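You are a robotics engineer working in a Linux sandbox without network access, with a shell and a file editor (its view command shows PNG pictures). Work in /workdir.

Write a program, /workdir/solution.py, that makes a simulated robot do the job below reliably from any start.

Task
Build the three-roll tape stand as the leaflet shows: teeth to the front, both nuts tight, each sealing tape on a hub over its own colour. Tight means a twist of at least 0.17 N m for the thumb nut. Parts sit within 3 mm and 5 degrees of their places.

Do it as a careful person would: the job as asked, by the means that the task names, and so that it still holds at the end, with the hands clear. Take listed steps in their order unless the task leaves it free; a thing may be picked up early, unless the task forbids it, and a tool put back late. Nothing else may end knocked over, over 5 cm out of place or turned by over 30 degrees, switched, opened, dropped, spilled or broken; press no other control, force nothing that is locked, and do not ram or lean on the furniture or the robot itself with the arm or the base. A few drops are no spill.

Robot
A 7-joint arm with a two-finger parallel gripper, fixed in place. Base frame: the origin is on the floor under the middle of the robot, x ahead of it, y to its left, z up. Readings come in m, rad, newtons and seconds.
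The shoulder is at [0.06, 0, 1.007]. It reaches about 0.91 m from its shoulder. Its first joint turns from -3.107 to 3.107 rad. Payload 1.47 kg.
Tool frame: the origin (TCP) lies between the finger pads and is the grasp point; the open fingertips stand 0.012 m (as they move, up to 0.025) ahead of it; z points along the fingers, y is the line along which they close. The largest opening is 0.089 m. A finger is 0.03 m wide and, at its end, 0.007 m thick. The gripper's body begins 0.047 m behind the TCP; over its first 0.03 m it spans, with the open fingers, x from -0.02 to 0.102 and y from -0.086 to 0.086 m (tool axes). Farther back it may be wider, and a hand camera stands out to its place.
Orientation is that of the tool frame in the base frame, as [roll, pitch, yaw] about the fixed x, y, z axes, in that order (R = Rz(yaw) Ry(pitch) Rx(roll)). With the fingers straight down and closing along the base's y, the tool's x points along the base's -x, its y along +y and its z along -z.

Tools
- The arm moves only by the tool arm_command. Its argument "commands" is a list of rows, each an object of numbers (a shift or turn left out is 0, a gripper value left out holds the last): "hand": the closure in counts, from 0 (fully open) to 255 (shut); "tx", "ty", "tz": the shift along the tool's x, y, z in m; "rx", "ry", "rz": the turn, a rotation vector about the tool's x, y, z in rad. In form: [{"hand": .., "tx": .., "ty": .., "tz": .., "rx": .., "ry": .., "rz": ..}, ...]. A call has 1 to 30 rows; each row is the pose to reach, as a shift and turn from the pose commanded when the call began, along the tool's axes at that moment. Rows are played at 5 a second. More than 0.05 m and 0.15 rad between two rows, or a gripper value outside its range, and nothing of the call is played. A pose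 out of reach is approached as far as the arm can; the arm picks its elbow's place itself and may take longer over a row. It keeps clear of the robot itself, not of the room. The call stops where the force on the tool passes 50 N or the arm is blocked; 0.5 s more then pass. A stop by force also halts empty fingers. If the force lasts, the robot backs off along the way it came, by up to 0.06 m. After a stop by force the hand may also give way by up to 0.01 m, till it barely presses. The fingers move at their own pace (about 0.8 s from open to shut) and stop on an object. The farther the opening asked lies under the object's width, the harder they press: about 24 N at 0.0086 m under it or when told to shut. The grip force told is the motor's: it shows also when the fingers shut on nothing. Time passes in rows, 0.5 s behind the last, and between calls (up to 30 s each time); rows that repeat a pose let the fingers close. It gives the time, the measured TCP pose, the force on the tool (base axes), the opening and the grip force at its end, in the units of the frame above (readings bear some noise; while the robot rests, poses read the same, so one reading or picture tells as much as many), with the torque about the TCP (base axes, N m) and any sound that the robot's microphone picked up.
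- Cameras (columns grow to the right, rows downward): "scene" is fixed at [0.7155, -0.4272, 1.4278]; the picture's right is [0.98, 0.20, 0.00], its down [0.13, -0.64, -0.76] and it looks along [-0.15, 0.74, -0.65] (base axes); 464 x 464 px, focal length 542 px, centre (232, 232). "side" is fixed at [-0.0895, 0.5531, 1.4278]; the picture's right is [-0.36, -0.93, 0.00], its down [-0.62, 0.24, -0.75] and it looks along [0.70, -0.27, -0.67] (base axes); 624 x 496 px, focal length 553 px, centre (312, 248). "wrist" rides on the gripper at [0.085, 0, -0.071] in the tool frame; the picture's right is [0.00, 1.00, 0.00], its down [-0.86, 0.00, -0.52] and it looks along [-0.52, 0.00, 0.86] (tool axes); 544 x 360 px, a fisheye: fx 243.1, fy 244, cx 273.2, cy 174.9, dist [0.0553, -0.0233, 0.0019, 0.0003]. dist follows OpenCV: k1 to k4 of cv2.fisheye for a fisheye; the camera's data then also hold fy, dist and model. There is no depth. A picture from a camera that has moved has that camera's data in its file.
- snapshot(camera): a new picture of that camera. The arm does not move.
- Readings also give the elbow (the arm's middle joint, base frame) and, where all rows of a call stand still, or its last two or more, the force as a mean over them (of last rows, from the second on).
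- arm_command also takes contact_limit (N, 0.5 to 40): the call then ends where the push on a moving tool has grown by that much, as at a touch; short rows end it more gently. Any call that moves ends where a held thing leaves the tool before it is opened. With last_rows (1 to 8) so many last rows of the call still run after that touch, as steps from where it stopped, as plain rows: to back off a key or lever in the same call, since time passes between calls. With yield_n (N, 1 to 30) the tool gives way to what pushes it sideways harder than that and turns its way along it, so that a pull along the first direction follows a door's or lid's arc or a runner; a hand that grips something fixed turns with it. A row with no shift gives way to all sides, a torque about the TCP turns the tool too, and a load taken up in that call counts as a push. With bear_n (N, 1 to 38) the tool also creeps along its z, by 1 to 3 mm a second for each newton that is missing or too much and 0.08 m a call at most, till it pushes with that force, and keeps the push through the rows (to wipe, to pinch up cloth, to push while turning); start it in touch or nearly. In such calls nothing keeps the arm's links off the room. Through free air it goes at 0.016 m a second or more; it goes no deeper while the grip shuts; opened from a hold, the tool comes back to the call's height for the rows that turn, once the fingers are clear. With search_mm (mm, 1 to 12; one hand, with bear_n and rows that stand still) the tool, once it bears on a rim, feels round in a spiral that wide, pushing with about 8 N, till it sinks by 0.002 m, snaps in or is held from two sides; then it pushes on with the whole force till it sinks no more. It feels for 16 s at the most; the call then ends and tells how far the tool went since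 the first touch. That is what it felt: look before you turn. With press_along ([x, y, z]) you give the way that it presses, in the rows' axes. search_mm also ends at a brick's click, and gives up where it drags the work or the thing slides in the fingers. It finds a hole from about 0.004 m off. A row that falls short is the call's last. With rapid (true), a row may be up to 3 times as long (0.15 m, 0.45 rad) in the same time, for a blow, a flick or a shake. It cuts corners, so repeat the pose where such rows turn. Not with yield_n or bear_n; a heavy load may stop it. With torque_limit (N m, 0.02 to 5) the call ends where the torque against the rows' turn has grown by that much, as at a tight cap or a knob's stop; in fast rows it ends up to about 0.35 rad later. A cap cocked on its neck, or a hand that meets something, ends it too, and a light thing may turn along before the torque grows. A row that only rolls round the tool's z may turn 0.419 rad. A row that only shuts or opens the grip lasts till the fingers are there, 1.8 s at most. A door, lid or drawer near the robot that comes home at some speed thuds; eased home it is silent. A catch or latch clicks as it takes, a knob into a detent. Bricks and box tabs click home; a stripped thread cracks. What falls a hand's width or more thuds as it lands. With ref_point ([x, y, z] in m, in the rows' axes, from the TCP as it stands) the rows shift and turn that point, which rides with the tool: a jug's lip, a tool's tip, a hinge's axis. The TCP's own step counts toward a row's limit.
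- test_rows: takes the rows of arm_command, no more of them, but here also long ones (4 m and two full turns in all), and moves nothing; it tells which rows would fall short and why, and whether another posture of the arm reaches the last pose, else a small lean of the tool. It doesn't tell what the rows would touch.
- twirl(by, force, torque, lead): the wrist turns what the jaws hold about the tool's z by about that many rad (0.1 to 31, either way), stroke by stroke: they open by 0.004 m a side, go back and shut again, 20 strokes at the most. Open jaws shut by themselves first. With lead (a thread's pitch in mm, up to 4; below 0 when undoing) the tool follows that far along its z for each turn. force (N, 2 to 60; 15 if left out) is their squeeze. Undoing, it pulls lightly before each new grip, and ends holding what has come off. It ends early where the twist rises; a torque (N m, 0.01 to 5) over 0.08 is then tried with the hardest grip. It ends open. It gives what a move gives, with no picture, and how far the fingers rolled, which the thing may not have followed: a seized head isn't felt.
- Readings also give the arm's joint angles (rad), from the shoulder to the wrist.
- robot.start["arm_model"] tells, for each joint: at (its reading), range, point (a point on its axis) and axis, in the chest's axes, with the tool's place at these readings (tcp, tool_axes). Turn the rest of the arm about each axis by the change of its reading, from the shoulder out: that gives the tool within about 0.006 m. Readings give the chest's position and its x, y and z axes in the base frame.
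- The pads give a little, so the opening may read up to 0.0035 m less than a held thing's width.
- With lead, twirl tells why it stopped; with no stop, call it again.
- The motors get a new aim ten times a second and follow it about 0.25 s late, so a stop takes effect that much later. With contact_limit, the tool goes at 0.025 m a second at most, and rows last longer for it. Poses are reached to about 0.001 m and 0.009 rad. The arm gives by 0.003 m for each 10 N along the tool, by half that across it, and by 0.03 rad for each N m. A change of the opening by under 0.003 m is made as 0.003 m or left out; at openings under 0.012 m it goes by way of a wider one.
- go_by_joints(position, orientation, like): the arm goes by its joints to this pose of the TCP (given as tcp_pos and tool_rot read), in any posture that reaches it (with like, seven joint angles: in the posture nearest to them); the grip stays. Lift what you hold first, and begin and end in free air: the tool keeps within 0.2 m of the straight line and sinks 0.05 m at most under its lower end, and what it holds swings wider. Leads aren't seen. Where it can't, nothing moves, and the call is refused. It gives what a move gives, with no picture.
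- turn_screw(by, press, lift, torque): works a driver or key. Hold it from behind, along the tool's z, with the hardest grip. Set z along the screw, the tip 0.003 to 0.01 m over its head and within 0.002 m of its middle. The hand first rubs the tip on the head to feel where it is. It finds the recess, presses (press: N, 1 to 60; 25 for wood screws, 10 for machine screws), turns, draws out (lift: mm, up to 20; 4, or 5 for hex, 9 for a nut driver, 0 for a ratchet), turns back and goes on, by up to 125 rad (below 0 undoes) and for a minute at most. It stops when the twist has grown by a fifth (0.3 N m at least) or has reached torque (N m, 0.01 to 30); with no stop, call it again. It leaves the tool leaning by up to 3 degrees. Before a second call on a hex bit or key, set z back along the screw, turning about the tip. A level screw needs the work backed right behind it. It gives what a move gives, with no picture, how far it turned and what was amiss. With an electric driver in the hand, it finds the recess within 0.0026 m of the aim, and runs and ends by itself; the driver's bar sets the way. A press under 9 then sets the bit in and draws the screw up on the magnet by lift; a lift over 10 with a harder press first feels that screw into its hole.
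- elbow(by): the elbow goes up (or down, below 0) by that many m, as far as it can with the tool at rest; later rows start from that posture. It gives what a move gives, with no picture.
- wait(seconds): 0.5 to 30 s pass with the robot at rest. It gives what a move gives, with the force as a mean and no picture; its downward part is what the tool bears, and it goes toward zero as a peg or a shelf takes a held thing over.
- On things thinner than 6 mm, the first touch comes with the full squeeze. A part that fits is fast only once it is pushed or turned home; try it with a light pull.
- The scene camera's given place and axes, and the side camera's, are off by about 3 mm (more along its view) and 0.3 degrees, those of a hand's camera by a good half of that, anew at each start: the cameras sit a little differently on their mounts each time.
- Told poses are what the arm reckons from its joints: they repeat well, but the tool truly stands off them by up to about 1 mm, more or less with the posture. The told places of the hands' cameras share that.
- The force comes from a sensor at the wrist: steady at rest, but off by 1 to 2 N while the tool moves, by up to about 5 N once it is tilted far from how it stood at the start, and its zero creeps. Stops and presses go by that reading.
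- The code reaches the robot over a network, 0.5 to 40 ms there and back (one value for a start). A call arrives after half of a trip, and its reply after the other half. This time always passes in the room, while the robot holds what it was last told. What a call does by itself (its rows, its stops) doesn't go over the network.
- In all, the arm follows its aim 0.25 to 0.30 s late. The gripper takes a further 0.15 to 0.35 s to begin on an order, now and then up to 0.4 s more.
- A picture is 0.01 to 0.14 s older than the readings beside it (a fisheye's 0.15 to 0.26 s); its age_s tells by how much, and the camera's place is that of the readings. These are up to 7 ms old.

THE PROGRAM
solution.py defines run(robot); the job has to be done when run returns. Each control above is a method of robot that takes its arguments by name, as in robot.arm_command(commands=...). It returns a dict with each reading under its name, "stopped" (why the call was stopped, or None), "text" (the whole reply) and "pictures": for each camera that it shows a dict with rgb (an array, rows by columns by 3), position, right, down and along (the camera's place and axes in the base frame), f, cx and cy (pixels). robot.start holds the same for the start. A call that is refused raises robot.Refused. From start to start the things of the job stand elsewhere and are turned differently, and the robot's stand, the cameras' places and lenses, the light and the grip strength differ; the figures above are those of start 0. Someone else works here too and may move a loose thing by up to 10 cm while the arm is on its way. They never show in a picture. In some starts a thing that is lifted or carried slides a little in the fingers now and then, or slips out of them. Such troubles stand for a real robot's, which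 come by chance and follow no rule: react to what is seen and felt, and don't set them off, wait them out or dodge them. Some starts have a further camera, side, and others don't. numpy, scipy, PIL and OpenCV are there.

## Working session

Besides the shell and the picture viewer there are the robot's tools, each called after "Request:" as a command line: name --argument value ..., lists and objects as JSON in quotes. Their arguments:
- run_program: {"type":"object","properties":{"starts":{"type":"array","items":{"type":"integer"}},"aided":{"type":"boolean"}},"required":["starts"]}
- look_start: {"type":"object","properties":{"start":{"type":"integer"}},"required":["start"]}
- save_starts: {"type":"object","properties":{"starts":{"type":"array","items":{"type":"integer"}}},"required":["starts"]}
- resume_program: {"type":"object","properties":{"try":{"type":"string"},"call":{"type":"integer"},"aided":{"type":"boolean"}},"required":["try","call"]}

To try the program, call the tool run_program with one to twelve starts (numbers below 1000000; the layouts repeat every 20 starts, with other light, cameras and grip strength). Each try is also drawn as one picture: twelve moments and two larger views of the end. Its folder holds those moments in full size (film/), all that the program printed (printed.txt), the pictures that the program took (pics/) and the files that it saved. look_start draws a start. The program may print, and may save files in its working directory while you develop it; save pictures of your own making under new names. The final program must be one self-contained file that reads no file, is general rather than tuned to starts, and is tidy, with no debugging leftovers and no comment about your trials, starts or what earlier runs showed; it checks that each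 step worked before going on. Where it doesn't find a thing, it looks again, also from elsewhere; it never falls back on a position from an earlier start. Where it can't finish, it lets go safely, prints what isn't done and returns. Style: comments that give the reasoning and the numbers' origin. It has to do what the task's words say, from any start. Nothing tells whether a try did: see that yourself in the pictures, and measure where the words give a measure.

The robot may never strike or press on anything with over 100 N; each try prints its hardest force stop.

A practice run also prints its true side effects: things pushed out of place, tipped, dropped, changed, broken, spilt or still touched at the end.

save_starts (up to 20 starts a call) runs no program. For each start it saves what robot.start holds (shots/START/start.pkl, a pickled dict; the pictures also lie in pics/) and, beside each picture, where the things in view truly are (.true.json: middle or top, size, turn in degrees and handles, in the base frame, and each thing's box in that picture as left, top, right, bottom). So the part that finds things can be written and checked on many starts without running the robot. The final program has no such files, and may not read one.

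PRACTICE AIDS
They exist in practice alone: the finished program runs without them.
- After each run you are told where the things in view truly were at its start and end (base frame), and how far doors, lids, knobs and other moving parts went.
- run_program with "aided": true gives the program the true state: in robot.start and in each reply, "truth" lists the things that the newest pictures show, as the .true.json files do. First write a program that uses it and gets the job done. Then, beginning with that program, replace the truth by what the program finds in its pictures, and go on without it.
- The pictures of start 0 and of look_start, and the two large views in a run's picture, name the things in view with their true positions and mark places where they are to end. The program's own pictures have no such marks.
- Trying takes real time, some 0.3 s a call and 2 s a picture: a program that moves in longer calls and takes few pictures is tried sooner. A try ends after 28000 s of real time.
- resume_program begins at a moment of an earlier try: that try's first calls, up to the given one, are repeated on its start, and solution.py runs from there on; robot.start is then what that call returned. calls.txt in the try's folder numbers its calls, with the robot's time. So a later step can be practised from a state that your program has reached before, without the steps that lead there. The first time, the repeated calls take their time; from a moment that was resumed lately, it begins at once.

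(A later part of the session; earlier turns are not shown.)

```bash
cd /workdir && sed -n 268,295p src/g_job.py; cat src/f_grasps.py
```

```text
        """Lines the held part up over its seat by what the camera sees and lowers it. Tells if it got there."""
        arm, part, handling = self.arm, self.held, self.handling[self.held.shape]
        self.carry(target.pose @ seat, handling.looks[0])
        for height in handling.looks[1:]:
            view = self.look()
            self.regrip(view)
            self.track(target, [view], 2 if target is self.base else 4)
            arm.move(self.tool_for(shift(z=height) @ target.pose @ seat), 15)
        goal = self.tool_for(target.pose @ seat)
        low = -1.5
        while part.shape is ROLL and low < handling.fall - 2 and self.room(shift(z=low) @ goal, self.grasp, part) < 0:
            low += 1  # leaning pads would tip a loose plate away from under the axle, so a roll drops the rest
        arm.feel(shift(z=low) @ goal)
        if not handling.fall and arm.pose[2, 3] - goal[2, 3] > 2 and self.holds():
            arm.play([arm.aim] * 3, bear_n=6, search_mm=3, press_along=(-arm.pose[2, :3]).tolist())
            arm.anchor()
        return arm.pose[2, 3] - goal[2, 3] < max(handling.fall, 2.5)

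    def bring(self, parts, target, seats):
        """Takes one of the parts to one of the seats on the target or, if no grasp serves for that, a step nearer."""
        strayed = [part for part in parts if part.strayed]
        in_the_way = [part for part in strayed if separation(part.shape, part.pose, target.shape, target.pose) < 20]
        for group, pushed in ((strayed, in_the_way), (parts, parts)):
            # A part that is caught in a slot only drags its holder along, so the others are pushed first.
            pushed = sorted(pushed, key=lambda part: part.failures - 3 * self.fits_in(part, part.pose, -3))
            if (any(self.transfer(part, target, seats) for part in group)
                    or any(map(self.shunt, group)) or any(map(self.rake, pushed))):
                return


# ---------------------------------------------------------------- how each part is handled

Grasp = namedtuple("Grasp", "cost pose width opening")  # the tool's pose in the part's frame
Way = namedtuple("Way", "grasp start end")              # the part's poses as taken and as put

# fitting: grasps that serve at its seat. turning: any others, to lay it down in one of the `rests`.
# looks: heights over the seat, the first for the approach. fall: from how high it drops in by itself,
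# or 0 if it has to be guided all the way. release: how far the fingers have room to open there.
Handling = namedtuple("Handling", "fitting turning rests looks fall release")


def pinch(cost, at, lean, width, inset, play=14):
    """Pads that take a thing `width` thick at the origin of `at`, closing along that frame's y.

    The camera's side faces its x and rises with `lean`. The origin lies `inset` mm inside the
    pads: from the side edge away from the camera (15 is the middle), and from their tip.
    """
    pose = at @ DOWN @ turn(Y, lean * DEG) @ shift(15 - inset[0], 0, inset[1] - tip_reach(width))
    return Grasp(cost, pose, width, width + play)


def all_round(shape, at, width):
    """Grasps from every direction about one closing line; shallow ones cost more."""
    grasps = [pinch(1 - min(side, 30 - side, tip) / 12, at @ face, lean, width, (side, tip), 9)
              for face in ([SAME] if shape.round else [SAME, ABOUT]) for lean in range(0, 360, 15)
              for side, tip in ((15, 12), (8, 8), (22, 8), (15, 5), (3.5, 3.5), (26.5, 3.5))]
    return [grasp for grasp in grasps if separation(BODY, grasp.pose, shape, SAME) > 5]


def handlings():
    across = turn(Z, np.pi / 2)
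    # A pad is 30 mm wide and so is a bay: between the plates, only the corner of a leaning pad has room.
    plate = [pinch(abs(lean) / 20, shift(0, 2, 42) @ across @ face, lean, 12, (15, 14))
             for face in (SAME, ABOUT) for lean in (0, 12, 24, 45, 58)]
    rod = [pinch(cost + abs(x) / 42, inv(TIPPED) @ shift(x), lean, 8, inset, 12) for x in BAYS
           for cost, lean, inset in ((0, 45, (7.5, 7.5)), (1.2, 45, (4.2, 4.2)), (1.4, 15, (7, 4.2)))]
    bar = [pinch(cost, shift(z=4) @ face, lean, 20, inset) for face in (SAME, ABOUT)
           for cost, lean, inset in ((0, 25, (11, 4.8)), (0.6, 0, (15, 2.5)), (1.5, 45, (2, 2)))]
    nut = [pinch(0, SAME, 0, 24, (15, 4), 16)]
    # A hub is taken by its flange, since the barrel has to enter the tape's core.
    hub = [pinch(abs(lean - 30) / 30 + (12 - depth) / 8, shift(z=12.75), lean, 31,
                 (depth * np.sin(lean * DEG) + (1 if lean > 0 else 29), depth * np.cos(lean * DEG)))
           for lean in (30, 45, 60, -30) for depth in (12, 7)]
    # A roll turns by a right angle in the hand, which can lean 60 degrees one way and, for the
    # camera, 30 the other. The pads' corner that ends lowest goes 9 mm past the roll's axis.
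    roll = [pinch((17 - height) / -10 + 1, shift(9, 0, height), 60, 58, (30, 0), 12) for height in (7, 10, 13, 16)]
    # A tape that stands on its rim in a tight place is taken by its faces, outside the hub's flange.
    faces = [pinch(1.5, inv(TIPPED) @ shift(z=29) @ across @ face, lean, 24, (15, tip), 9)
             for face in (SAME, ABOUT) for lean in (0, 25) for tip in (10, 6)]
    # Of plates that have fallen on one another, just the rim may be free, and that only toward one end.
    fallen = [pinch(1 + abs(y) / 40 + (8 - tip) / 8, shift(0, y, height / 2) @ side @ shift(z=6) @ face, 0,
                    height, (15, tip), 7)
              for y, height in ((-52, 44), (-40, 44), (9, 56), (38, 56), (55, 56))
              for side in (TIPPED, inv(TIPPED)) for face in (across, inv(across)) for tip in (8, 4)]
    fallen += [pinch(1 + abs(y) / 40 + (14 - tip) / 8 + abs(lean) / 45, shift(0, y, height) @ face, lean,
                     12, (15, tip), 7)
               for y, height in ((-57, 44), (-42, 44), (9, 56), (35, 56), (54, 48))
               for face in (across, inv(across)) for lean in (-20, 0, 25, 45) for tip in (14, 9)]
    # A bar on its back slopes down to the desk, which leaves room for just the tips of the pads.
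    on_back = [pinch(1, shift(z=2) @ DOWN @ face, 0, 20, (15, 2), 6) for face in (SAME, ABOUT)]
    on_end = [ROLLED, inv(ROLLED)]
    # Where the desk keeps the hand from turning a part all the way, it is let go past its balance and falls on:
    # the bar from its side to flat or from its back to its side, the nut from its rim to upright or to its rim.
    bar_rests = [SAME, *(turn(X, tilt * DEG) for tilt in (-44, 44, 122, 134))]
    nut_rests = [SAME, *(turn(Y, tilt * DEG) for tilt in (-15, -105))]
    return {
        PLATE: Handling(plate, all_round(PLATE, shift(0, 2, 30) @ across, 12)
                        + all_round(PLATE, shift(0, 9, 28) @ ROLLED @ TIPPED, 56) + fallen,
                        [SAME, *on_end, TIPPED, inv(TIPPED)], (45, 14, 11), 0, 12),
        ROD: Handling(rod, [grasp for x in (-50, -25, 0, 25, 50) for grasp in
                            (pinch(abs(x) / 30 + (12 - tip) / 10, inv(TIPPED) @ shift(x), lean, 8, (15, tip))
                             for lean in (0, 25) for tip in (12, 5.5, 2))],
                      [TIPPED], (45, 28, 19), 12.5, 8),
        BAR: Handling(bar, all_round(BAR, shift(z=4), 20) + all_round(BAR, shift(0, 3, 4) @ ROLLED, 8) + on_back,
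                      bar_rests, (50, 25, 22), 0, 7),
        NUT: Handling(nut, all_round(NUT, SAME, 24), nut_rests, (40, 12, 9), 0, 10),
        HUB: Handling(hub, all_round(HUB, shift(z=-2), 24) + all_round(HUB, shift(z=12.75), 31),
                      [HUB.lies[1], SAME], (55, 38, 27), 17, 9),
        TAPE: Handling([], all_round(TAPE, SAME, 58) + faces, [SAME, TIPPED], (), 0, 10),
        ROLL: Handling(roll, all_round(ROLL, SAME, 58) + faces, [SAME, TIPPED], (55, 40, 22), 16, 8),
    }
```

```bash
cd /workdir/dev && export OMP_NUM_THREADS=1 && ls -d ../runs/*/ | sed 's/_start.*//' | uniq -c | tr '\n' ' '; ls ../runs/*/log.pkl | sed 's/_start.*//' | uniq -c | tr '\n' ' '; cat drops.py; ls ../runs/042_start20001; sed -n 1,60p ../src/a_head.py
```

```text
      1 ../runs/002       1 ../runs/003       1 ../runs/004       1 ../runs/005       1 ../runs/006       4 ../runs/007       1 ../runs/008       4 ../runs/009       1 ../runs/010       1 ../runs/011       1 ../runs/012       1 ../runs/013       1 ../runs/014       3 ../runs/015       8 ../runs/016       8 ../runs/017       1 ../runs/018       1 ../runs/019       4 ../runs/020       6 ../runs/021       8 ../runs/022      10 ../runs/023       1 ../runs/024       1 ../runs/025       1 ../runs/026       1 ../runs/027       1 ../runs/028      10 ../runs/029      12 ../runs/030       1 ../runs/031      12 ../runs/032      12 ../runs/033      12 ../runs/034       1 ../runs/035       1 ../runs/036      12 ../runs/037       8 ../runs/038       8 ../runs/039      10 ../runs/040       8 ../runs/041      12 ../runs/042       8 ../runs/043       8 ../runs/044       8 ../runs/045       8 ../runs/046       1 ../runs/006       1 ../runs/008       4 ../runs/009       1 ../runs/010       1 ../runs/011       1 ../runs/012       1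 ../runs/013       1 ../runs/014       3 ../runs/015       8 ../runs/016       1 ../runs/017       1 ../runs/018       1 ../runs/019       4 ../runs/020       6 ../runs/021       8 ../runs/022      10 ../runs/023       1 ../runs/024       1 ../runs/025       1 ../runs/026       1 ../runs/027       1 ../runs/028      10 ../runs/029      12 ../runs/030       1 ../runs/031      12 ../runs/032       8 ../runs/038       8 ../runs/039      10 ../runs/040       8 ../runs/041       8 ../runs/043       8 ../runs/044       8 ../runs/045       8 ../runs/046 """Development harness: opens the fingers on the way now and then, to practise the recoveries."""
import numpy as np,time,os
def make(chances,stop_after=None,skip_nuts=False,most=4,tilt=False):
    def hook(M,say):
        rng=np.random.default_rng(int(time.time()*1000)%2**31+os.getpid());done=[]
        carry=M.Handler.carry
        def c(s,end,above):
            p=s.held;a=s.arm
            if p not in done and len(done)<most and M.apart(end,p.pose)>60 and rng.random()<chances.get(p.shape.name,0):
                done.append(p);f=rng.uniform(0,1.1);goal=s.aloft(s.tool_for(M.shift(z=above)@end))
                def at(f):
                    f=min(f,1);g=M.gap(a.pose,goal);P=a.pose@M.nudge(g*f);P[:3,3]=a.pose[:3,3]+f*(goal[:3,3]-a.pose[:3,3]);return s.aloft(P)
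                P,Q=at(f),at(f+rng.uniform(0,90)/M.apart(a.pose,goal))
                if tilt: P=s.aloft(M.spot(P)@M.turn(M.Z,M.heading(P))@M.DOWN@M.turn(M.Y,rng.uniform(-.3,.8))@M.turn(M.X,rng.uniform(-.6,.6)))
                try:
                    s.go(P)
                except M.Trouble as e:
                    say('harness',e);return carry(s,end,above)
                a.jaws(min(s.grasp.width+25,89));a.rest();a.jaws(0)
                say('DROP',p.shape.name,'f %.2f'%f,(a.pose@s.grip)[:3,3].round())
                try: s.go(Q)
                except M.Trouble: pass
                raise M.Trouble('dropped on purpose')
            return carry(s,end,above)
        M.Handler.carry=c
        progress=M.Job.progress
        def m(s):
            L,S=progress(s)
            if skip_nuts: L=[x for x in L if 'nut' not in x.name]
            if stop_after: L=[x for x in L if any(n in x.name for n in stop_after)]
            return L,S
        M.Job.progress=m
    return hook
def resumed(runs,then=None,moves=150):
    """Takes the job's state from the log of the try that is being resumed."""
    import glob,pickle,rec
    def hook(M,say):
        init=M.Job.__init__;found={}
        def i(s,robot):
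            now=robot.start
            for f in [f for r in runs for f in glob.glob(f'/workdir/runs/{r}*/log.pkl')]:
                L=pickle.load(open(f,'rb'))
                k=[n for n,c in enumerate(L['calls']) if abs(c[2].get('t',-9)-now['t'])<40 and np.allclose(c[2]['tcp_pos'],now['tcp_pos'],atol=4e-4)]
                S=[st for st in L['states'] if any(0<=st['call']-n-1<=2 for n in k)]
                if S: break
            st=S[0];n=int(f.split('start')[1].split('/')[0].split('_')[0]);say('resuming',f,st['call'])
            first=L.get('start') or pickle.load(open(f'/workdir/shots/{n%20}/start.pkl','rb'))
            robot.start=dict(first);init(s,robot);s.arm.read(now);rec.LOG['start']={k:v for k,v in first.items() if k!='pictures'}
            SH={x.name:x for x in vars(M).values() if isinstance(x,M.Shape)}
            s.parts=[M.Part(SH[a],p.copy(),l) for a,p,l in st['parts']]
            for p,d in zip(s.parts,st.get('more',[])): vars(p).update(d)
            if 'more' not in st:
                for p in s.parts: p.strayed=p.shape is M.PLATE and abs(p.pose[2,2])<.99
            s.base=s.of(M.BASE)[0];s.leaflet=(s.of(M.LEAFLET)+[None])[0];s.holder=s.of(M.HOLDER)[0];s.desk=st['desk'];s.arm.mount[:]=st['mount']
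            s.tapes=[s.parts[k] for k in st['tapes']] if 'tapes' in st else s.of(M.TAPE)
            s.panorama=[M.View(d['picture'],d['tool'],d['width'],s.arm.mount) for d in L['views'][:3]]
        M.Job.__init__=i
        M.Job.survey=lambda s:(0,0);M.Job.match_colours=lambda s,a,b:None
        adv=M.Job.advance;count=[0]
        def a(s):
            count[0]+=1;return count[0]<=moves and adv(s)
        M.Job.advance=a
        if then: then(M,say)
    return hook
def lifts(chances,stop_after=None,most=3,skip_nuts=False):
    """Lets go during the lift that follows a grip."""
    def hook(M,say):
        make({},stop_after,skip_nuts)(M,say)
        rng=np.random.default_rng(int(time.time()*1000)%2**31+os.getpid());done=[];pick=M.Handler.pick;rise=M.Bench.rise;armed=[]
        def p(s,part,way):
            armed[:]=[part] if part not in done and len(done)<most and rng.random()<chances.get(part.shape.name,0) else []
            try: return pick(s,part,way)
            finally: armed.clear()
        def r(s):
            if armed and s.held is armed[0]:
                done.append(armed.pop());a=s.arm;h=rng.uniform(15,75)
                a.move(M.shift(*rng.normal(0,1.0,2),h)@a.aim@M.turn(M.X,rng.normal(0,.03)))
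                a.jaws(s.grasp.width+6);a.rest();a.jaws(0);say('DROP',s.held.shape.name,'h %.0f'%(h+15))
                rise(s);raise M.Trouble('dropped on purpose')
            rise(s)
        M.Handler.pick=p;M.Bench.rise=r
    return hook
def high_rolls(then):
    """Leaves only the higher grasps for a roll."""
    def hook(M,say):
        then(M,say);H=M.handlings
        def h():
            d=H();d[M.ROLL]=d[M.ROLL]._replace(fitting=d[M.ROLL].fitting[2:]);return d
        M.handlings=h
    return hook
calls.txt
film
film.png
pics
printed.txt
solution.py
"""Builds the three-roll tape stand: plates, guide rod, tear bar, nuts, rolls on hubs.

The program keeps a model of where every part is and always does the leaflet's first missing
step. A part that was moved, slipped or did not go home is searched for and taken up again
from wherever it lies. Parts are found with the wrist camera by matching edge models, since
sunlight can bleach their colours.

Lengths are in mm throughout; only class Arm speaks metres. A pose is a 4 x 4 matrix, in the
robot's base frame unless it is said to be in a part's.
"""
import functools
import itertools
from collections import namedtuple

import cv2
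import numpy as np
from scipy.spatial import ConvexHull
from scipy.spatial.transform import Rotation

X, Y, Z = np.eye(3)
DEG = np.pi / 180
SAME = np.eye(4)


class Trouble(Exception):
    """A step did not work out."""


# ---------------------------------------------------------------- poses

def shift(x=0.0, y=0.0, z=0.0):
    pose = np.eye(4)
    pose[:3, 3] = x, y, z
    return pose


def turn(axis, angle):
    pose = np.eye(4)
    pose[:3, :3] = cv2.Rodrigues(np.asarray(axis, float) * angle)[0]
    return pose


def yaws(step, span=360):
    return [turn(Z, angle * DEG) for angle in np.arange(0, span, step)]


def frame(origin, axes):
    pose = shift(*origin)
    pose[:3, :3] = Rotation.from_matrix(np.transpose(axes)).as_matrix()
    return pose


def nudge(step):
    """The pose for a shift and a rotation vector, six numbers in all."""
    return shift(*step[:3]) @ turn(step[3:], 1.0)


def gap(a, b):
    """Shift and rotation vector from pose a to pose b, along a's axes."""
    rel = inv(a) @ b
```

```bash
cd /workdir && cat src/b_shapes.py; cat src/e_job.py
```

```text
# ---------------------------------------------------------------- models of the parts

class Shape:
    """A part as sampled edges, to match in pictures, and convex solids, which hide and collide."""

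    def __init__(self, name, step=4.0, round_=False, flips=(), lookalikes=(), lies=(SAME,)):
        self.name, self.step = name, step
        self.round = round_            # alike all round its z axis
        self.flips = [SAME, *flips]    # further turns that leave it as it is
        self.lookalikes = [SAME, *lookalikes]  # turns that change only its details
        self.lies = lies               # the ways it comes to lie on a level top
        self.overturns = []            # turns onto its back that look much the same from above
        self.points, self.tangents, self.corners, self.teeth = np.zeros((4, 0, 3))
        self.barrels, self.solids = [], []

    def line(self, a, b):
        a, b = np.array(a, float), np.array(b, float)
        n = max(1, round(np.linalg.norm(b - a) / self.step))
        self.points = np.vstack([self.points, a + np.outer((np.arange(n) + 0.5) / n, b - a)])
        self.tangents = np.vstack([self.tangents, np.tile(unit(b - a), (n, 1))])

    def path(self, corners):
        for a, b in zip(corners, corners[1:]):
            self.line(a, b)

    def rectangle(self, x, y, z, wide, deep):
        self.path([(x + i * wide / 2, y + j * deep / 2, z)
                   for i, j in ((1, 1), (1, -1), (-1, -1), (-1, 1), (1, 1))])

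    @staticmethod
    def spokes(axis, n):
        u = unit(np.cross(axis, np.eye(3)[abs(axis).argmin()]))
        angles = np.arange(n) * 2 * np.pi / n
        return np.outer(np.cos(angles), u) + np.outer(np.sin(angles), np.cross(axis, u))

    def ring(self, centre, radius):
        spokes = self.spokes(Z, max(10, round(2 * np.pi * radius / self.step)))
        self.points = np.vstack([self.points, centre + radius * spokes])
        self.tangents = np.vstack([self.tangents, np.cross(Z, spokes)])

    def solid(self, corners):
        self.corners = np.vstack([self.corners, corners])
        self.solids.append(np.unique(ConvexHull(corners).equations.round(6), axis=0))

    def block(self, xs, ys, zs):
        self.solid(list(itertools.product(xs, ys, zs)))

    def board(self, x, y, top, wide, deep):
        """A block that stands on the desk, with its upper edges."""
        self.rectangle(x, y, top, wide, deep)
        self.block((x - wide / 2, x + wide / 2), (y - deep / 2, y + deep / 2), (0, top))

    def barrel(self, a, b, radius, outlined=True):
        a, b = np.array(a, float), np.array(b, float)
        rim = radius * self.spokes(unit(b - a), 16)
        self.solid(np.vstack([a + rim, b + rim]))
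        if outlined:
            self.barrels.append((a, b, radius, max(1, round(np.linalg.norm(b - a) / self.step))))

    def add(self, other, pose=SAME):
        self.points = np.vstack([self.points, place(pose, other.points)])
        self.tangents = np.vstack([self.tangents, other.tangents @ pose[:3, :3].T])
        self.corners = np.vstack([self.corners, place(pose, other.corners)])
        self.solids += [planes @ inv(pose) for planes in other.solids]
        self.barrels += [(place(pose, a), place(pose, b), *rest) for a, b, *rest in other.barrels]
        return self

    def radius(self):
        return np.linalg.norm(self.corners, axis=1).max()

    def symmetries(self):
        return [spin @ flip for flip in self.flips for spin in (yaws(15) if self.round else [SAME])]

    def span(self, pose):
        """The heights of its lowest and highest points."""
        heights = place(pose, self.corners)[:, 2]
        return heights.min(), heights.max()

    def offset(self, a, b):
        """The shift from pose a to pose b, and the angle between them as far as it makes a difference."""
        turns = [(inv(a) @ b @ flip)[:3, :3] for flip in self.flips]
        cosine = max(turned[2, 2] if self.round else (turned.trace() - 1) / 2 for turned in turns)
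        return b[:3, 3] - a[:3, 3], np.arccos(np.clip(cosine, -1, 1))

    def hides(self, eye, points):
        """Which points a solid hides from the eye. Solids shrink by 0.3 mm to spare their own edges."""
        hidden = np.zeros(len(points), bool)
        for planes in self.solids:
            room = -(planes[:, :3] @ eye + planes[:, 3] + 0.3)
            rate = (points - eye) @ planes[:, :3].T
            cross = room / np.where(rate == 0, 1e-9, rate)
            enter = np.where(rate < 0, cross, 0).max(1).clip(0)
            hidden |= enter < np.where(rate >= 0, cross, 1).min(1).clip(max=1)
        return hidden

    def clearance(self, points):
        """About how far the nearest of the points stays outside the solids."""
        return min((points @ planes[:, :3].T + planes[:, 3]).max(1).min() for planes in self.solids)

    def outline(self, eye):
        """Points and tangents of the edges and barrel contours that the eye sees."""
        points, tangents = [self.points], [self.tangents]
        for a, b, radius, n in self.barrels:
            along = unit(b - a)
            out = eye - a - along * ((eye - a) @ along)
            lean = radius / max(np.linalg.norm(out), radius)
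            for side in (-1, 1) if lean < 1 else ():
                rim = lean * unit(out) + side * np.sqrt(1 - lean ** 2) * np.cross(along, unit(out))
                points.append(a + radius * rim + np.outer((np.arange(n) + 0.5) / n, b - a))
                tangents.append(np.tile(along, (n, 1)))
        points, tangents = np.vstack(points), np.vstack(tangents)
        seen = ~self.hides(eye, points)
        return points[seen], tangents[seen]


def separation(shape, pose, other, other_pose):
    """About how far two things are apart; below zero where they overlap."""
    rel = inv(pose) @ other_pose
    coarse = np.linalg.norm(rel[:3, 3]) - shape.radius - other.radius
    if coarse > 40:
        return coarse
    return min(shape.clearance(place(rel, np.vstack([other.points, other.corners]))),
               other.clearance(place(inv(rel), np.vstack([shape.points, shape.corners]))))


# Sizes were measured on the kit. The base's axes: x to the right, y to the back, z up from the desk.
DESK = 730.0  # a first guess for the search; the look at the base measures it
BASE_TOP, SLOT_FLOOR, POST_TOP, STUD_TOP = 24.0, 14.0, 58.0, 79.0
SLOTS = (-63.0, -21.0, 21.0, 63.0)
BAYS = (-42.0, 0.0, 42.0)
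STUD_X, STUD_Y = 88.0, -50.0
ROD_Y, ROD_Z = -22.0, SLOT_FLOOR + 38.0      # the rod's axis in the plates' front notches
AXLE_Y, AXLE_Z = 24.0, SLOT_FLOOR + 45.5     # a hub's axis in their rear notches


def base_shape():
    s = Shape("base", 5.0, lookalikes=[ABOUT])
    s.board(0, 0, BASE_TOP, 208, 144)
    for x in SLOTS:
        s.rectangle(x, 0, BASE_TOP, 13, 121.3)
    s.step = 3.0
    for x in BAYS:
        s.rectangle(x, AXLE_Y, BASE_TOP, 24, 30)  # the colour patches
    for x in (-STUD_X, STUD_X):
        s.barrel((x, STUD_Y, BASE_TOP), (x, STUD_Y, POST_TOP), 8)
        s.ring((x, STUD_Y, POST_TOP), 8)
        s.barrel((x, STUD_Y, POST_TOP), (x, STUD_Y, STUD_TOP), 3, outlined=False)
    return s


def plate_shape():
    """Origin in the middle of the lower edge, axes as the base's once the plate stands in it."""
    s = Shape("cheek plate", 3.0, lookalikes=[ABOUT], lies=[SAME, TIPPED, inv(TIPPED)])
    front = [(-60, 44), (-29, 44), (-26.4, 40), (-26.4, 34)]
    middle = [(-17.6, 34), (-17.6, 41), (0, 56), (18, 56), (20.5, 52), (20.5, 42.5)]
    rear = [(27.5, 42.5), (27.5, 52), (30, 56), (48, 56), (60, 40)]
    profile = [(-60, 0)] + front + middle + rear + [(60, 0)]
    for x in (-6, 6):
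        s.path([(x, y, z) for y, z in profile + profile[:1]])
    for y, z in profile:
        s.line((-6, y, z), (6, y, z))
    for piece in (front, middle, rear, [(-60, 34), (60, 34)], [(20, 42.5), (28, 42.5)]):
        s.solid([(x, y, h) for x in (-6, 6) for y, z in piece for h in (0, z)])
    return s


def rod_shape():
    """Origin in the middle, z along it. The 8 mm shaft mirrors the room and looks a little thinner."""
    s = Shape("guide rod", 2.0, round_=True, flips=[DOWN], lies=[TIPPED])
    for side in (-1, 1):
        s.barrel(side * 71 * Z, side * 85 * Z, 7)
        s.ring(side * 71 * Z, 7)
        s.ring(side * 85 * Z, 7)
    s.step = 6.0
    for z in range(-71, 70, 24):  # in pieces, so that collision tests meet corners all along it
        s.barrel(z * Z, min(z + 24, 71) * Z, 3.8)
    return s


def bar_shape():
    """Origin in the middle of the underside, x along it, the toothed blade along the -y edge."""
    on_back = turn(X, -158 * DEG)  # on its teeth and its rear edge
    s = Shape("tear bar", 4.0, lookalikes=[ABOUT], lies=[SAME, ROLLED, inv(ROLLED), on_back])
    s.overturns = [over @ alike for over in (shift(z=8) @ DOWN, shift(0, 2.2, 11.2) @ ABOUT @ on_back)
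                   for alike in s.lookalikes]
    s.teeth = np.array([(x, -9.1, 14.3) for x in np.arange(-68, 68, 0.5)])
    s.line((-100, 10, 8), (100, 10, 8))
    s.barrel((-72, -9.1, 14.3), (72, -9.1, 14.3), 1.2)  # the teeth shine as a ridge
    s.rectangle(0, 0, 0, 200, 20)
    s.step = 2.0
    for side in (-1, 1):
        s.path([(side * 73, -10, 8), (side * 100, -10, 8), (side * 100, 10, 8)])
        for z in (0.4, 7.9):
            s.ring((side * STUD_X, 0, z), 3.2)
    s.block((-100, 100), (-10, 10), (0.2, 8))
    s.block((-72, 72), (-10, -8.5), (0.2, 13.5))
    return s


def nut_shape():
    """Origin in the middle. The knurled wheel stands on a narrow boss."""
    s = Shape("thumb nut", 2.0, round_=True, lookalikes=[shift(z=4) @ DOWN], lies=[SAME, TIPPED, DOWN])
    s.barrel(-3 * Z, 7 * Z, 11.5)
    s.barrel(-7 * Z, -3 * Z, 6, outlined=False)
    for z, radius in ((7, 11.5), (7, 3), (-3, 11.5), (-7, 3)):
        s.ring(z * Z, radius)
    return s


def hub_shape():
    """Origin in the middle of the barrel, z toward the flange. Loose, it lies on two of its rims."""
    s = Shape("roll hub", 2.0, round_=True, lies=[turn(Y, tilt * DEG) for tilt in (0, 82, 42, 153, 180)])
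    s.ring(13.5 * Z, 15.5)
    s.barrel(12 * Z, 13.5 * Z, 15.5, outlined=False)
    s.barrel(-12 * Z, 12 * Z, 12)
    s.ring(-12 * Z, 12)
    s.barrel(-20 * Z, 20 * Z, 3, outlined=False)
    return s


def tape_shape(name="sealing tape", cored=True):
    """Origin in the middle."""
    s = Shape(name, 3.0, round_=True, flips=cored * [DOWN], lies=[SAME, TIPPED])
    s.barrel(-12 * Z, 12 * Z, 29)
    for side in (-1, 1):
        s.ring(side * 12 * Z, 29)
        if cored or side < 0:
            s.ring(side * 12 * Z, 12.8)
        if cored:
            s.ring(side * 12 * Z, 15.2)  # where the card core ends
    return s


def roll_shape(proud=0):
    return tape_shape("tape on its hub", cored=False).add(HUB, shift(z=proud))


def rack_shape():
    s = Shape("plate rack")
    s.board(0, 0, 14, 144, 140)
    for x in (-54, -18, 18, 54):
        s.rectangle(x, 0, 14, 14, 122)
    return s


def cradle_shape():
    s = Shape("rest of rod and bar")
    s.board(0, 0, 4, 220, 100)
    for x in (-54, 54):
        s.board(x, 0, 16, 7, 100)
        s.block((x - 3.5, x + 3.5), (18, 38), (16, 21))
    return s


def holder_shape():
    s = Shape("roll holder")
    s.board(0, 0, 14, 140, 256)
    for x in (8.5, 48.5):
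        s.board(x, 0, 25, 6, 246)
    for y in (-90, 0, 90):
        s.ring((-46, y, 14), 3.7)
    return s


def leaflet_shape():
    """An A3 board that leans back; origin under the middle of its lower edge, y to the back."""
    s = Shape("leaflet", 8.0)
    face = Shape("face", 8.0)
    face.rectangle(0, 148.5, 0, 420, 297)
    face.rectangle(152, 62, 0, 92, 61)  # the dark picture "from above"
    for a, b in (((-200, 137), (200, 137)), *(((x, 8), (x, 265)) for x in (-100, 0, 100))):
        face.line((*a, 0), (*b, 0))
    s.add(face, shift(z=5.5) @ turn(X, 60 * DEG))
    s.solid([(x, y, z) for x in (-210, 210) for y, z in ((0, 0), (0, 5.5), (148.5, 262.5), (160, 0))])
    return s


BASE, PLATE, ROD, BAR = base_shape(), plate_shape(), rod_shape(), bar_shape()
NUT, HUB, TAPE = nut_shape(), hub_shape(), tape_shape()
ROLL = roll_shape()
RACK, CRADLE, HOLDER, LEAFLET = rack_shape(), cradle_shape(), holder_shape(), leaflet_shape()
STANDING = (BASE, RACK, CRADLE, HOLDER, LEAFLET)  # these are never tipped over
RAIL_PLACES = [shift(28.5, y, 37) for y in (-90, 0, 90)]

# The kit's holders, and where each has room for which part.
STATIONS = (
    (RACK, [(PLATE, shift(x, 0, 6)) for x in (-54, -18, 18, 54)]),
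    (CRADLE, [(ROD, shift(0, 28, 20) @ TIPPED), (BAR, shift(0, -22, 16))]),
    (HOLDER, [(TAPE, pose) for pose in RAIL_PLACES] + [(HUB, shift(-46, y, 26)) for y in (-90, 0, 90)]),
)


# ---------------------------------------------------------------- models of the hand

def tip_reach(width):
    """How far the fingertips stand ahead of the TCP: they swing on links 55 mm long (12 to 25 mm)."""
    return np.sqrt(55 ** 2 - (width / 2 - 9) ** 2) - 29.4


def pads_shape(width):
    """The edges of the two finger pads that face the wrist camera, in the tool frame."""
    s = Shape("pads", 1.5)
    tip, half = tip_reach(width) - 2.2, 14.6
    for side in (-1, 1):
        inner = side * (width / 2 + 0.1)
        s.line((-half, inner, tip - 32), (-half, inner, tip - 3))
        s.line((-half + 3, inner, tip), (half - 3, inner, tip))
    return s


@functools.lru_cache(maxsize=None)
def fingers_shape(width, opening, margin=0.0):
    """What pads, brackets and links sweep between two openings, and a margin round the pads."""
    s = Shape("fingers")
    tip, inner, outer = tip_reach(width), width / 2, opening / 2
    for side in (-1, 1):
        s.block((-15 - margin, 15 + margin), (side * (inner - margin / 2), side * (outer + 7 + margin)),
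                (tip - 42, tip + margin / 3))
        s.block((-12, 12), (side * inner, side * (outer + 15)), (tip - 50, tip - 13))
        links = ((inner, tip - 38), (outer + 19, tip - 38), (outer + 45, tip - 62), (0, -70), (70, -70))
        s.solid([(x, side * y, z) for x in (-18, 18) for y, z in links])
    return s


def body_shape():
    """The gripper's body with its camera, the box on its other side, and the wrist behind them."""
    s = Shape("body", 6.0)
    s.block((-20, 102), (-45, 45), (-77, -47))
    s.rectangle(41, 0, -47, 122, 90)
    s.block((-55, -20), (-18, 18), (-116, -80))
    s.rectangle(-37.5, 0, -80, 35, 36)
    s.barrel(-77 * Z, -250 * Z, 42, outlined=False)
    return s


BODY = body_shape()


@functools.lru_cache(maxsize=None)
def hand_shape(width, opening):
    return Shape("hand").add(fingers_shape(width, opening)).add(BODY)


# ---------------------------------------------------------------- knowing where things are

class Part:
    def __init__(self, shape, pose, lost=False):
        self.shape, self.pose = shape, pose
        self.lost = lost      # it has to be searched for
        self.plain = 0.33     # the least support that confirms it; a part that is absent gets up to 0.25
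< truncated lines 355-422 >
...he pose straight above, 25 mm clear of everything and of the finished stand's 90 mm.

        `load` is the height of the foot of a part that is yet to be taken there.
        """
        hand = hand_shape(18, 89)
        tops = [part.shape.span(part.pose)[1] for part in self.parts if part not in (self.held, self.leaflet)]
        top = self.desk + np.clip(max(tops, default=0) - self.desk, 90, 125)  # a plate on end is the tallest
        lowest = min(hand.span(tool)[0], self.held.shape.span(tool @ self.grip)[0] if self.held else load)
        tool = shift(z=max(top + 25 - lowest, 0)) @ tool
        while self.leaflet and separation(hand, tool, LEAFLET, self.leaflet.pose) < 10:
            tool = shift(z=20) @ tool  # the leaflet leans back, so there is more room higher up
        return tool

    def rise(self):
        if self.aloft(self.arm.pose)[2, 3] > self.arm.pose[2, 3] + 3:
            self.arm.move(self.aloft(self.arm.aim), within=25)

    def go(self, goal, then=(), opening=None):
        """Up, across and down to the goal, in a posture from which the poses `then` can follow."""
        self.rise()
        self.arm.travel(self.aloft(goal), [goal, *then], self.aloft)
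        self.arm.move(goal, opening=opening)

    def look(self):
        view = self.arm.look()
        if self.held:
            self.held.pose = view.tool @ self.grip
        return view

    def look_at(self, point, yaw, lean, distance, opening=89):
        """A view of the point, shifted in or out if the arm needs it. `yaw` counts from outward."""
        arm = self.arm
        outward = shift(*point) @ turn(Z, arm.azimuth(shift(*point)))
        for shifted in np.arange(0, 400, 40) * (1 if arm.reach(outward) < 500 else -1):
            tool = self.aloft(outward @ shift(shifted) @ turn(Z, yaw * DEG) @ DOWN
                              @ turn(Y, lean * DEG) @ shift(15, 0, -distance))
            if arm.posture(tool)[1] < 6:
                break
        self.go(tool, opening=None if self.held else opening)
        return self.look()

    def circle(self, pose, distance=110):
        """Three views of a place from all round."""
        return [self.look_at((*pose[:2, 3], self.desk + 30), yaw, lean, distance, opening)
                for yaw, lean, opening in ((-115, 8, 89), (0, 31, 50), (115, 8, 89))]

    def overview(self, again):
        """Views of all the desk within reach, from about the height where the arm starts."""
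        views = []
        for azimuth in (-20, 35, 70) if again else (-40, 10, 55):
            point = place(shift(*self.arm.shoulder[:2], self.desk) @ turn(Z, azimuth * DEG), (600 - 50 * again) * X)
            views.append(self.look_at(point, 0, 33, 370))
        return views

    def changes(self):
        """Takes the first views of the whole desk again, to heed only what is new in them."""
        views = []
        for old in self.panorama:
            self.go(old.tool, opening=None if self.held else 89)
            views.append(self.look().since(old))
        return views

    # ------------------------------------------------------------ finding

    def whole(self, carrier):
        """A standing thing and its riders as one shape, and the other things."""
        riders = self.riders(carrier)
        shape = Shape(carrier.shape.name, lookalikes=carrier.shape.lookalikes[1:]).add(carrier.shape)
        for rider in riders:
            shape.add(rider.shape, inv(carrier.pose) @ rider.pose)
        return shape if riders else carrier.shape, self.others(carrier, *riders)

    def spy_standing(self, part, views, centre, radius):
        """Searches the views for a thing that stands on the desk, among the edges of no known thing."""
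        shape, others = self.whole(part)
        views = [view.without(others) for view in views]
        poses = search(views, shape, [SAME], np.array([*centre[:2, 3], self.desk]), radius, 0, 2.5)
        return best_of(views, shape, distinct(shape, poses, 8), (4, 4, 1, 0, 0, 0.05), others)

    def spy(self, part, views, centre, radius):
        """Like spy_standing, but a part may lie or lean on anything up to the plates' tops."""
        if part.shape in STANDING:
            return self.spy_standing(part, views, centre, radius)
        shape, others = part.shape, self.others(part)
        views = [view.without(others) for view in views]

        def likeliest(lies, within, count):
            cell = np.clip(shape.radius / 6, 3, 4)
            poses = search(views, shape, lies, np.array([*centre[:2, 3], self.desk]), within, 68, cell)
            poses = (pose for pose in poses if sum(view.in_frame(view.project(pose[:3, 3])) for view in views) > 1)
            # What seems afloat may rest on another lost part, so the very likeliest of those are tried too.
            poses = (pose for rank, pose in enumerate(poses) if self.credit(part, pose, 9) > (0 if rank < 30 else 0.9))
            return distinct(shape, poses, count)

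        # Mostly it lies level and near by; those poses get a heat of their own, lest chance likenesses crowd them out.
        heats = (likeliest(leans(shape), radius, 40), [centre, *likeliest(shape.lies, 60, 20)])
        fits, alikes = [], shape.lookalikes + shape.overturns
        for pose, support in (fit for poses in heats
                              for fit in shortlist(views, shape, poses, (4, 4, 4, 0.1, 0.1, 0.1), others, alikes, 7)):
            # A free fit is often 10 degrees off, and with its two more freedoms it scores a little too well.
            level, borne = refine(views, shape, levelled(shape, pose), (2, 2, 2, 0, 0, 0.05), others)
            fits += [(level, borne * self.credit(part, level, 3)),
                     (pose, 0.87 * support * self.credit(part, pose, 4, leaning=True))]
        # Far from the middle of the views, the fisheye shows so little that a chance likeness can score as well.
        pose, support = max(fits, key=lambda fit: fit[1] * glitter(views, shape, fit[0])
                            * (1 if apart(fit[0], centre) < 0.7 * radius else 0.85))
        return spun(shape, pose), support

    def fits_in(self, part, pose, margin, *but):
        """Whether the part would keep this margin from the desk and from other things."""
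        return part.shape.span(pose)[0] - self.desk > min(margin, -1) and all(
            separation(part.shape, pose, shape, at) > margin for shape, at in self.others(part, *but))

    def credit(self, part, pose, slack, leaning=False):
        """How far to believe in a pose: not at all inside a thing, far off or at a decoy; less if nothing bears it."""
        # Slots, holes and cores are modelled as solid, so an overlap with what has them counts only at the middle.
        hollow = [self.base, self.holder, *self.of(RACK), *self.of({HUB: TAPE, TAPE: HUB}.get(part.shape))]
        # A nut fits into a bare tape's core. A hub there is found with its tape, and the bright core looks like one.
        open_, shut = ([], self.of(TAPE)) if part.shape is HUB else (self.of(TAPE), [])
        decoys = [(at, 10) for at in part.decoys] + [(tape.pose, 15) for tape in shut]
        middle = [place(pose, part.shape.corners.mean(0))]
        if (not -slack - 1 < self.clearance(middle, part, self.leaflet, *open_) < 180
                or not self.fits_in(part, pose, -slack, *hollow)
                or any(np.linalg.norm((pose - at)[:3, 3]) < within for at, within in decoys)):
            return 0.0
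        gaps = [separation(part.shape, pose, shape, at) for shape, at in self.others(part)]
        return 1.0 if min(gaps + (not leaning) * [part.shape.span(pose)[0] - self.desk]) < slack else 0.65

    def stays(self, part, views):
        """Whether the views show the part at its pose, and no worse than at any pose a little off."""
        if part.fast:
            return True
        others, shape = self.others(part), part.shape
        _, support = refine(views, shape, part.pose, (0.5, 0.5, 0.5, 0, 0, 0.004), others, (2.5, 1.5, 1.5))
        fits = [refine(views, shape, shift(z=height) @ part.pose, (2, 2, 2, 0.04, 0.04, 0.04), others, (6, 4, 2.5, 1.5))
                for height in (0, 4, 8)]
        pose, best = max(fits, key=lambda fit: fit[1])
        part.lost = (best < part.plain or (support < 0.85 * best and not sits(shape, pose, part.pose))
                     or max(glitter(views, shape, at) for at in (pose, part.pose)) < 0.92)
        return not part.lost

    def review(self, views, centre):
        """Checks the things round a place, since one that fell or was moved may have taken others with it."""
        near = [part for part in self.parts if not part.lost and part is not self.leaflet and part is not self.held
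                and apart(part.pose, centre) < 50 + part.shape.radius]
        for part in sorted(near, key=lambda part: part.shape not in STANDING):
            if part.shape not in STANDING:
                self.stays(part, views)
                continue
            # Pushed along its long edges, a holder still fits its old pose fairly well; so it is searched for anyway.
            old, new = (refine(views, part.shape, pose, (3, 3, 1, 0, 0, 0.03), self.others(part))
                        for pose in (part.pose, self.spy_standing(part, views, part.pose, 120)[0]))
            pose, support = new if new[1] > 1.1 * old[1] else old
            if support > part.plain:
                self.update(part, pose)

    def find(self, part):
        """Searches round where the part was last, then all over the desk; only a close look counts.

        A weak find is taken only after the search elsewhere has brought nothing better.
        """
        last, decoys = part.pose, part.decoys
        guess, finds = last, []
        for attempt in range(7):
            views = self.circle(guess)
            if part.shape not in STANDING:
                self.review(views, guess)
                if attempt == 0 and part.failures < 2 and self.credit(part, last, 4) and self.stays(part, views):
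                    return views
            pose, support = self.spy(part, views, guess, 100 if attempt else 160)
            if apart(pose, guess) < 70 or support < 0.25:
                finds.append((support + 0.15 * (support > 0.2 and apart(pose, last) < 3), support, pose, views))
                merit, support, best, views = max(finds, key=lambda find: find[0])
                # With each vain search the bar sinks toward the 0.25 that a chance likeness can get.
                if merit > max(0.45 - 0.05 * len(finds), 0.27):
                    part.plain, part.decoys = min(0.33, 0.6 * support), decoys  # it may show but faintly in this light
                    self.update(part, best)
                    part.strayed = True
                    return views
                part.decoys = part.decoys + [pose]
                views = self.changes() if len(finds) % 2 else self.overview(True)
                pose, _ = self.spy(part, views, last, 450 if part.shape.round else 300)  # round ones roll away
            guess = pose
        part.decoys = []
        raise Trouble(f"the {part.shape.name} is nowhere to be seen")

    def refit(self, part, views, spread=2.0):
        """Follows a resting part from its last pose, if the views bear it out there."""
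        pose, support = refine(views, part.shape, part.pose, (spread, spread, 1.0, 0, 0, spread / 100),
                               self.others(part), (6, 4, 2.5, 1.5, 1.5) if spread > 2 else (3, 2, 1.5))
        if support > part.plain:
            self.update(part, pose)
        return support > part.plain

    def track(self, part, views, spread=2.0):
        if not self.refit(part, views, spread):
            part.lost = True
            raise Trouble(f"the {part.shape.name} is not where it was")

    def survey(self):
        """Finds the base, calibrates the camera on it, then finds the holders with their parts, and the nuts."""
        self.panorama = self.overview(False)
        views = list(self.panorama)
        self.base = Part(BASE, self.nowhere())
        close = self.discover(self.base, [], views, shift(*self.arm.shoulder) @ shift(300), 650)
        self.base.pose, _ = calibrate(close, self.base.pose)
        self.desk = self.base.pose[2, 3]
        patch = np.array(list(itertools.product((-7, 0, 7), AXLE_Y + np.array([-9, 0, 9]), [BASE_TOP])))
        patches = [sum(view.tint(place(self.base.pose @ shift(x), patch)) for view in close) for x in BAYS]
        views += close
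        for holder, places in STATIONS:
            station = Part(holder, self.nowhere())
            parts = [Part(shape, station.pose @ pose) for shape, pose in places]
            close = self.discover(station, parts, views, self.base.pose, 450)
            for part in parts:
                poses = [part.pose @ alike for alike in part.shape.lookalikes]
                part.pose, support = best_of(close, part.shape, poses, (2, 2, 1, 0, 0, 0.02), self.others(part))
                part.lost = support < part.plain
            views += close
        self.holder = self.of(HOLDER)[0]
        self.note_leaflet(views)
        for _ in range(2):
            nut = Part(NUT, self.base.pose)
            nut.pose, support = self.spy_standing(nut, views, self.base.pose, 400)
            nut.lost = support < nut.plain
            self.parts.append(nut)
        return patches, views

    def note_leaflet(self, views):
        """Adds the leaflet, which faces the robot, as an obstacle if it stands near the base."""
        leaflet = Part(LEAFLET, self.base.pose)
        facing = [turn(Z, self.arm.azimuth(leaflet.pose) + angle * DEG) for angle in range(-160, -19, 2)]
        poses = search(views, LEAFLET, [SAME], leaflet.pose[:3, 3], 300, 0, 3.0, facing)
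        # Its long level edges leave its place along them open.
        poses = [pose @ shift(x) for pose in distinct(LEAFLET, poses, 20) for x in (-12, 0, 12)]
        leaflet.pose, support = best_of(views, LEAFLET, poses, (8, 8, 1, 0, 0, 0.03), self.others())
        if support > 0.3:
            self.leaflet = leaflet
            self.parts.append(leaflet)

    def nowhere(self):
        """A place for things that are yet to be found: behind the robot."""
        return shift(-1000, 0, self.desk)

    def discover(self, carrier, riders, views, centre, radius):
        """Finds a thing that stands on the desk, with the parts on it. Returns the close views that confirm it."""
        self.parts += [carrier, *riders]
        for again in (False, True):
            if again:
                views += self.overview(True)
            pose, _ = self.spy_standing(carrier, views, centre, radius)
            close = self.circle(pose)
            shape, others = self.whole(carrier)
            pose, support = best_of(close, shape, [pose], (5, 5, 3, 0, 0, 0.05), others)
            if support > 0.25:
                self.update(carrier, pose)
                return close
        raise Trouble(f"the {carrier.shape.name} is nowhere to be seen")
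```

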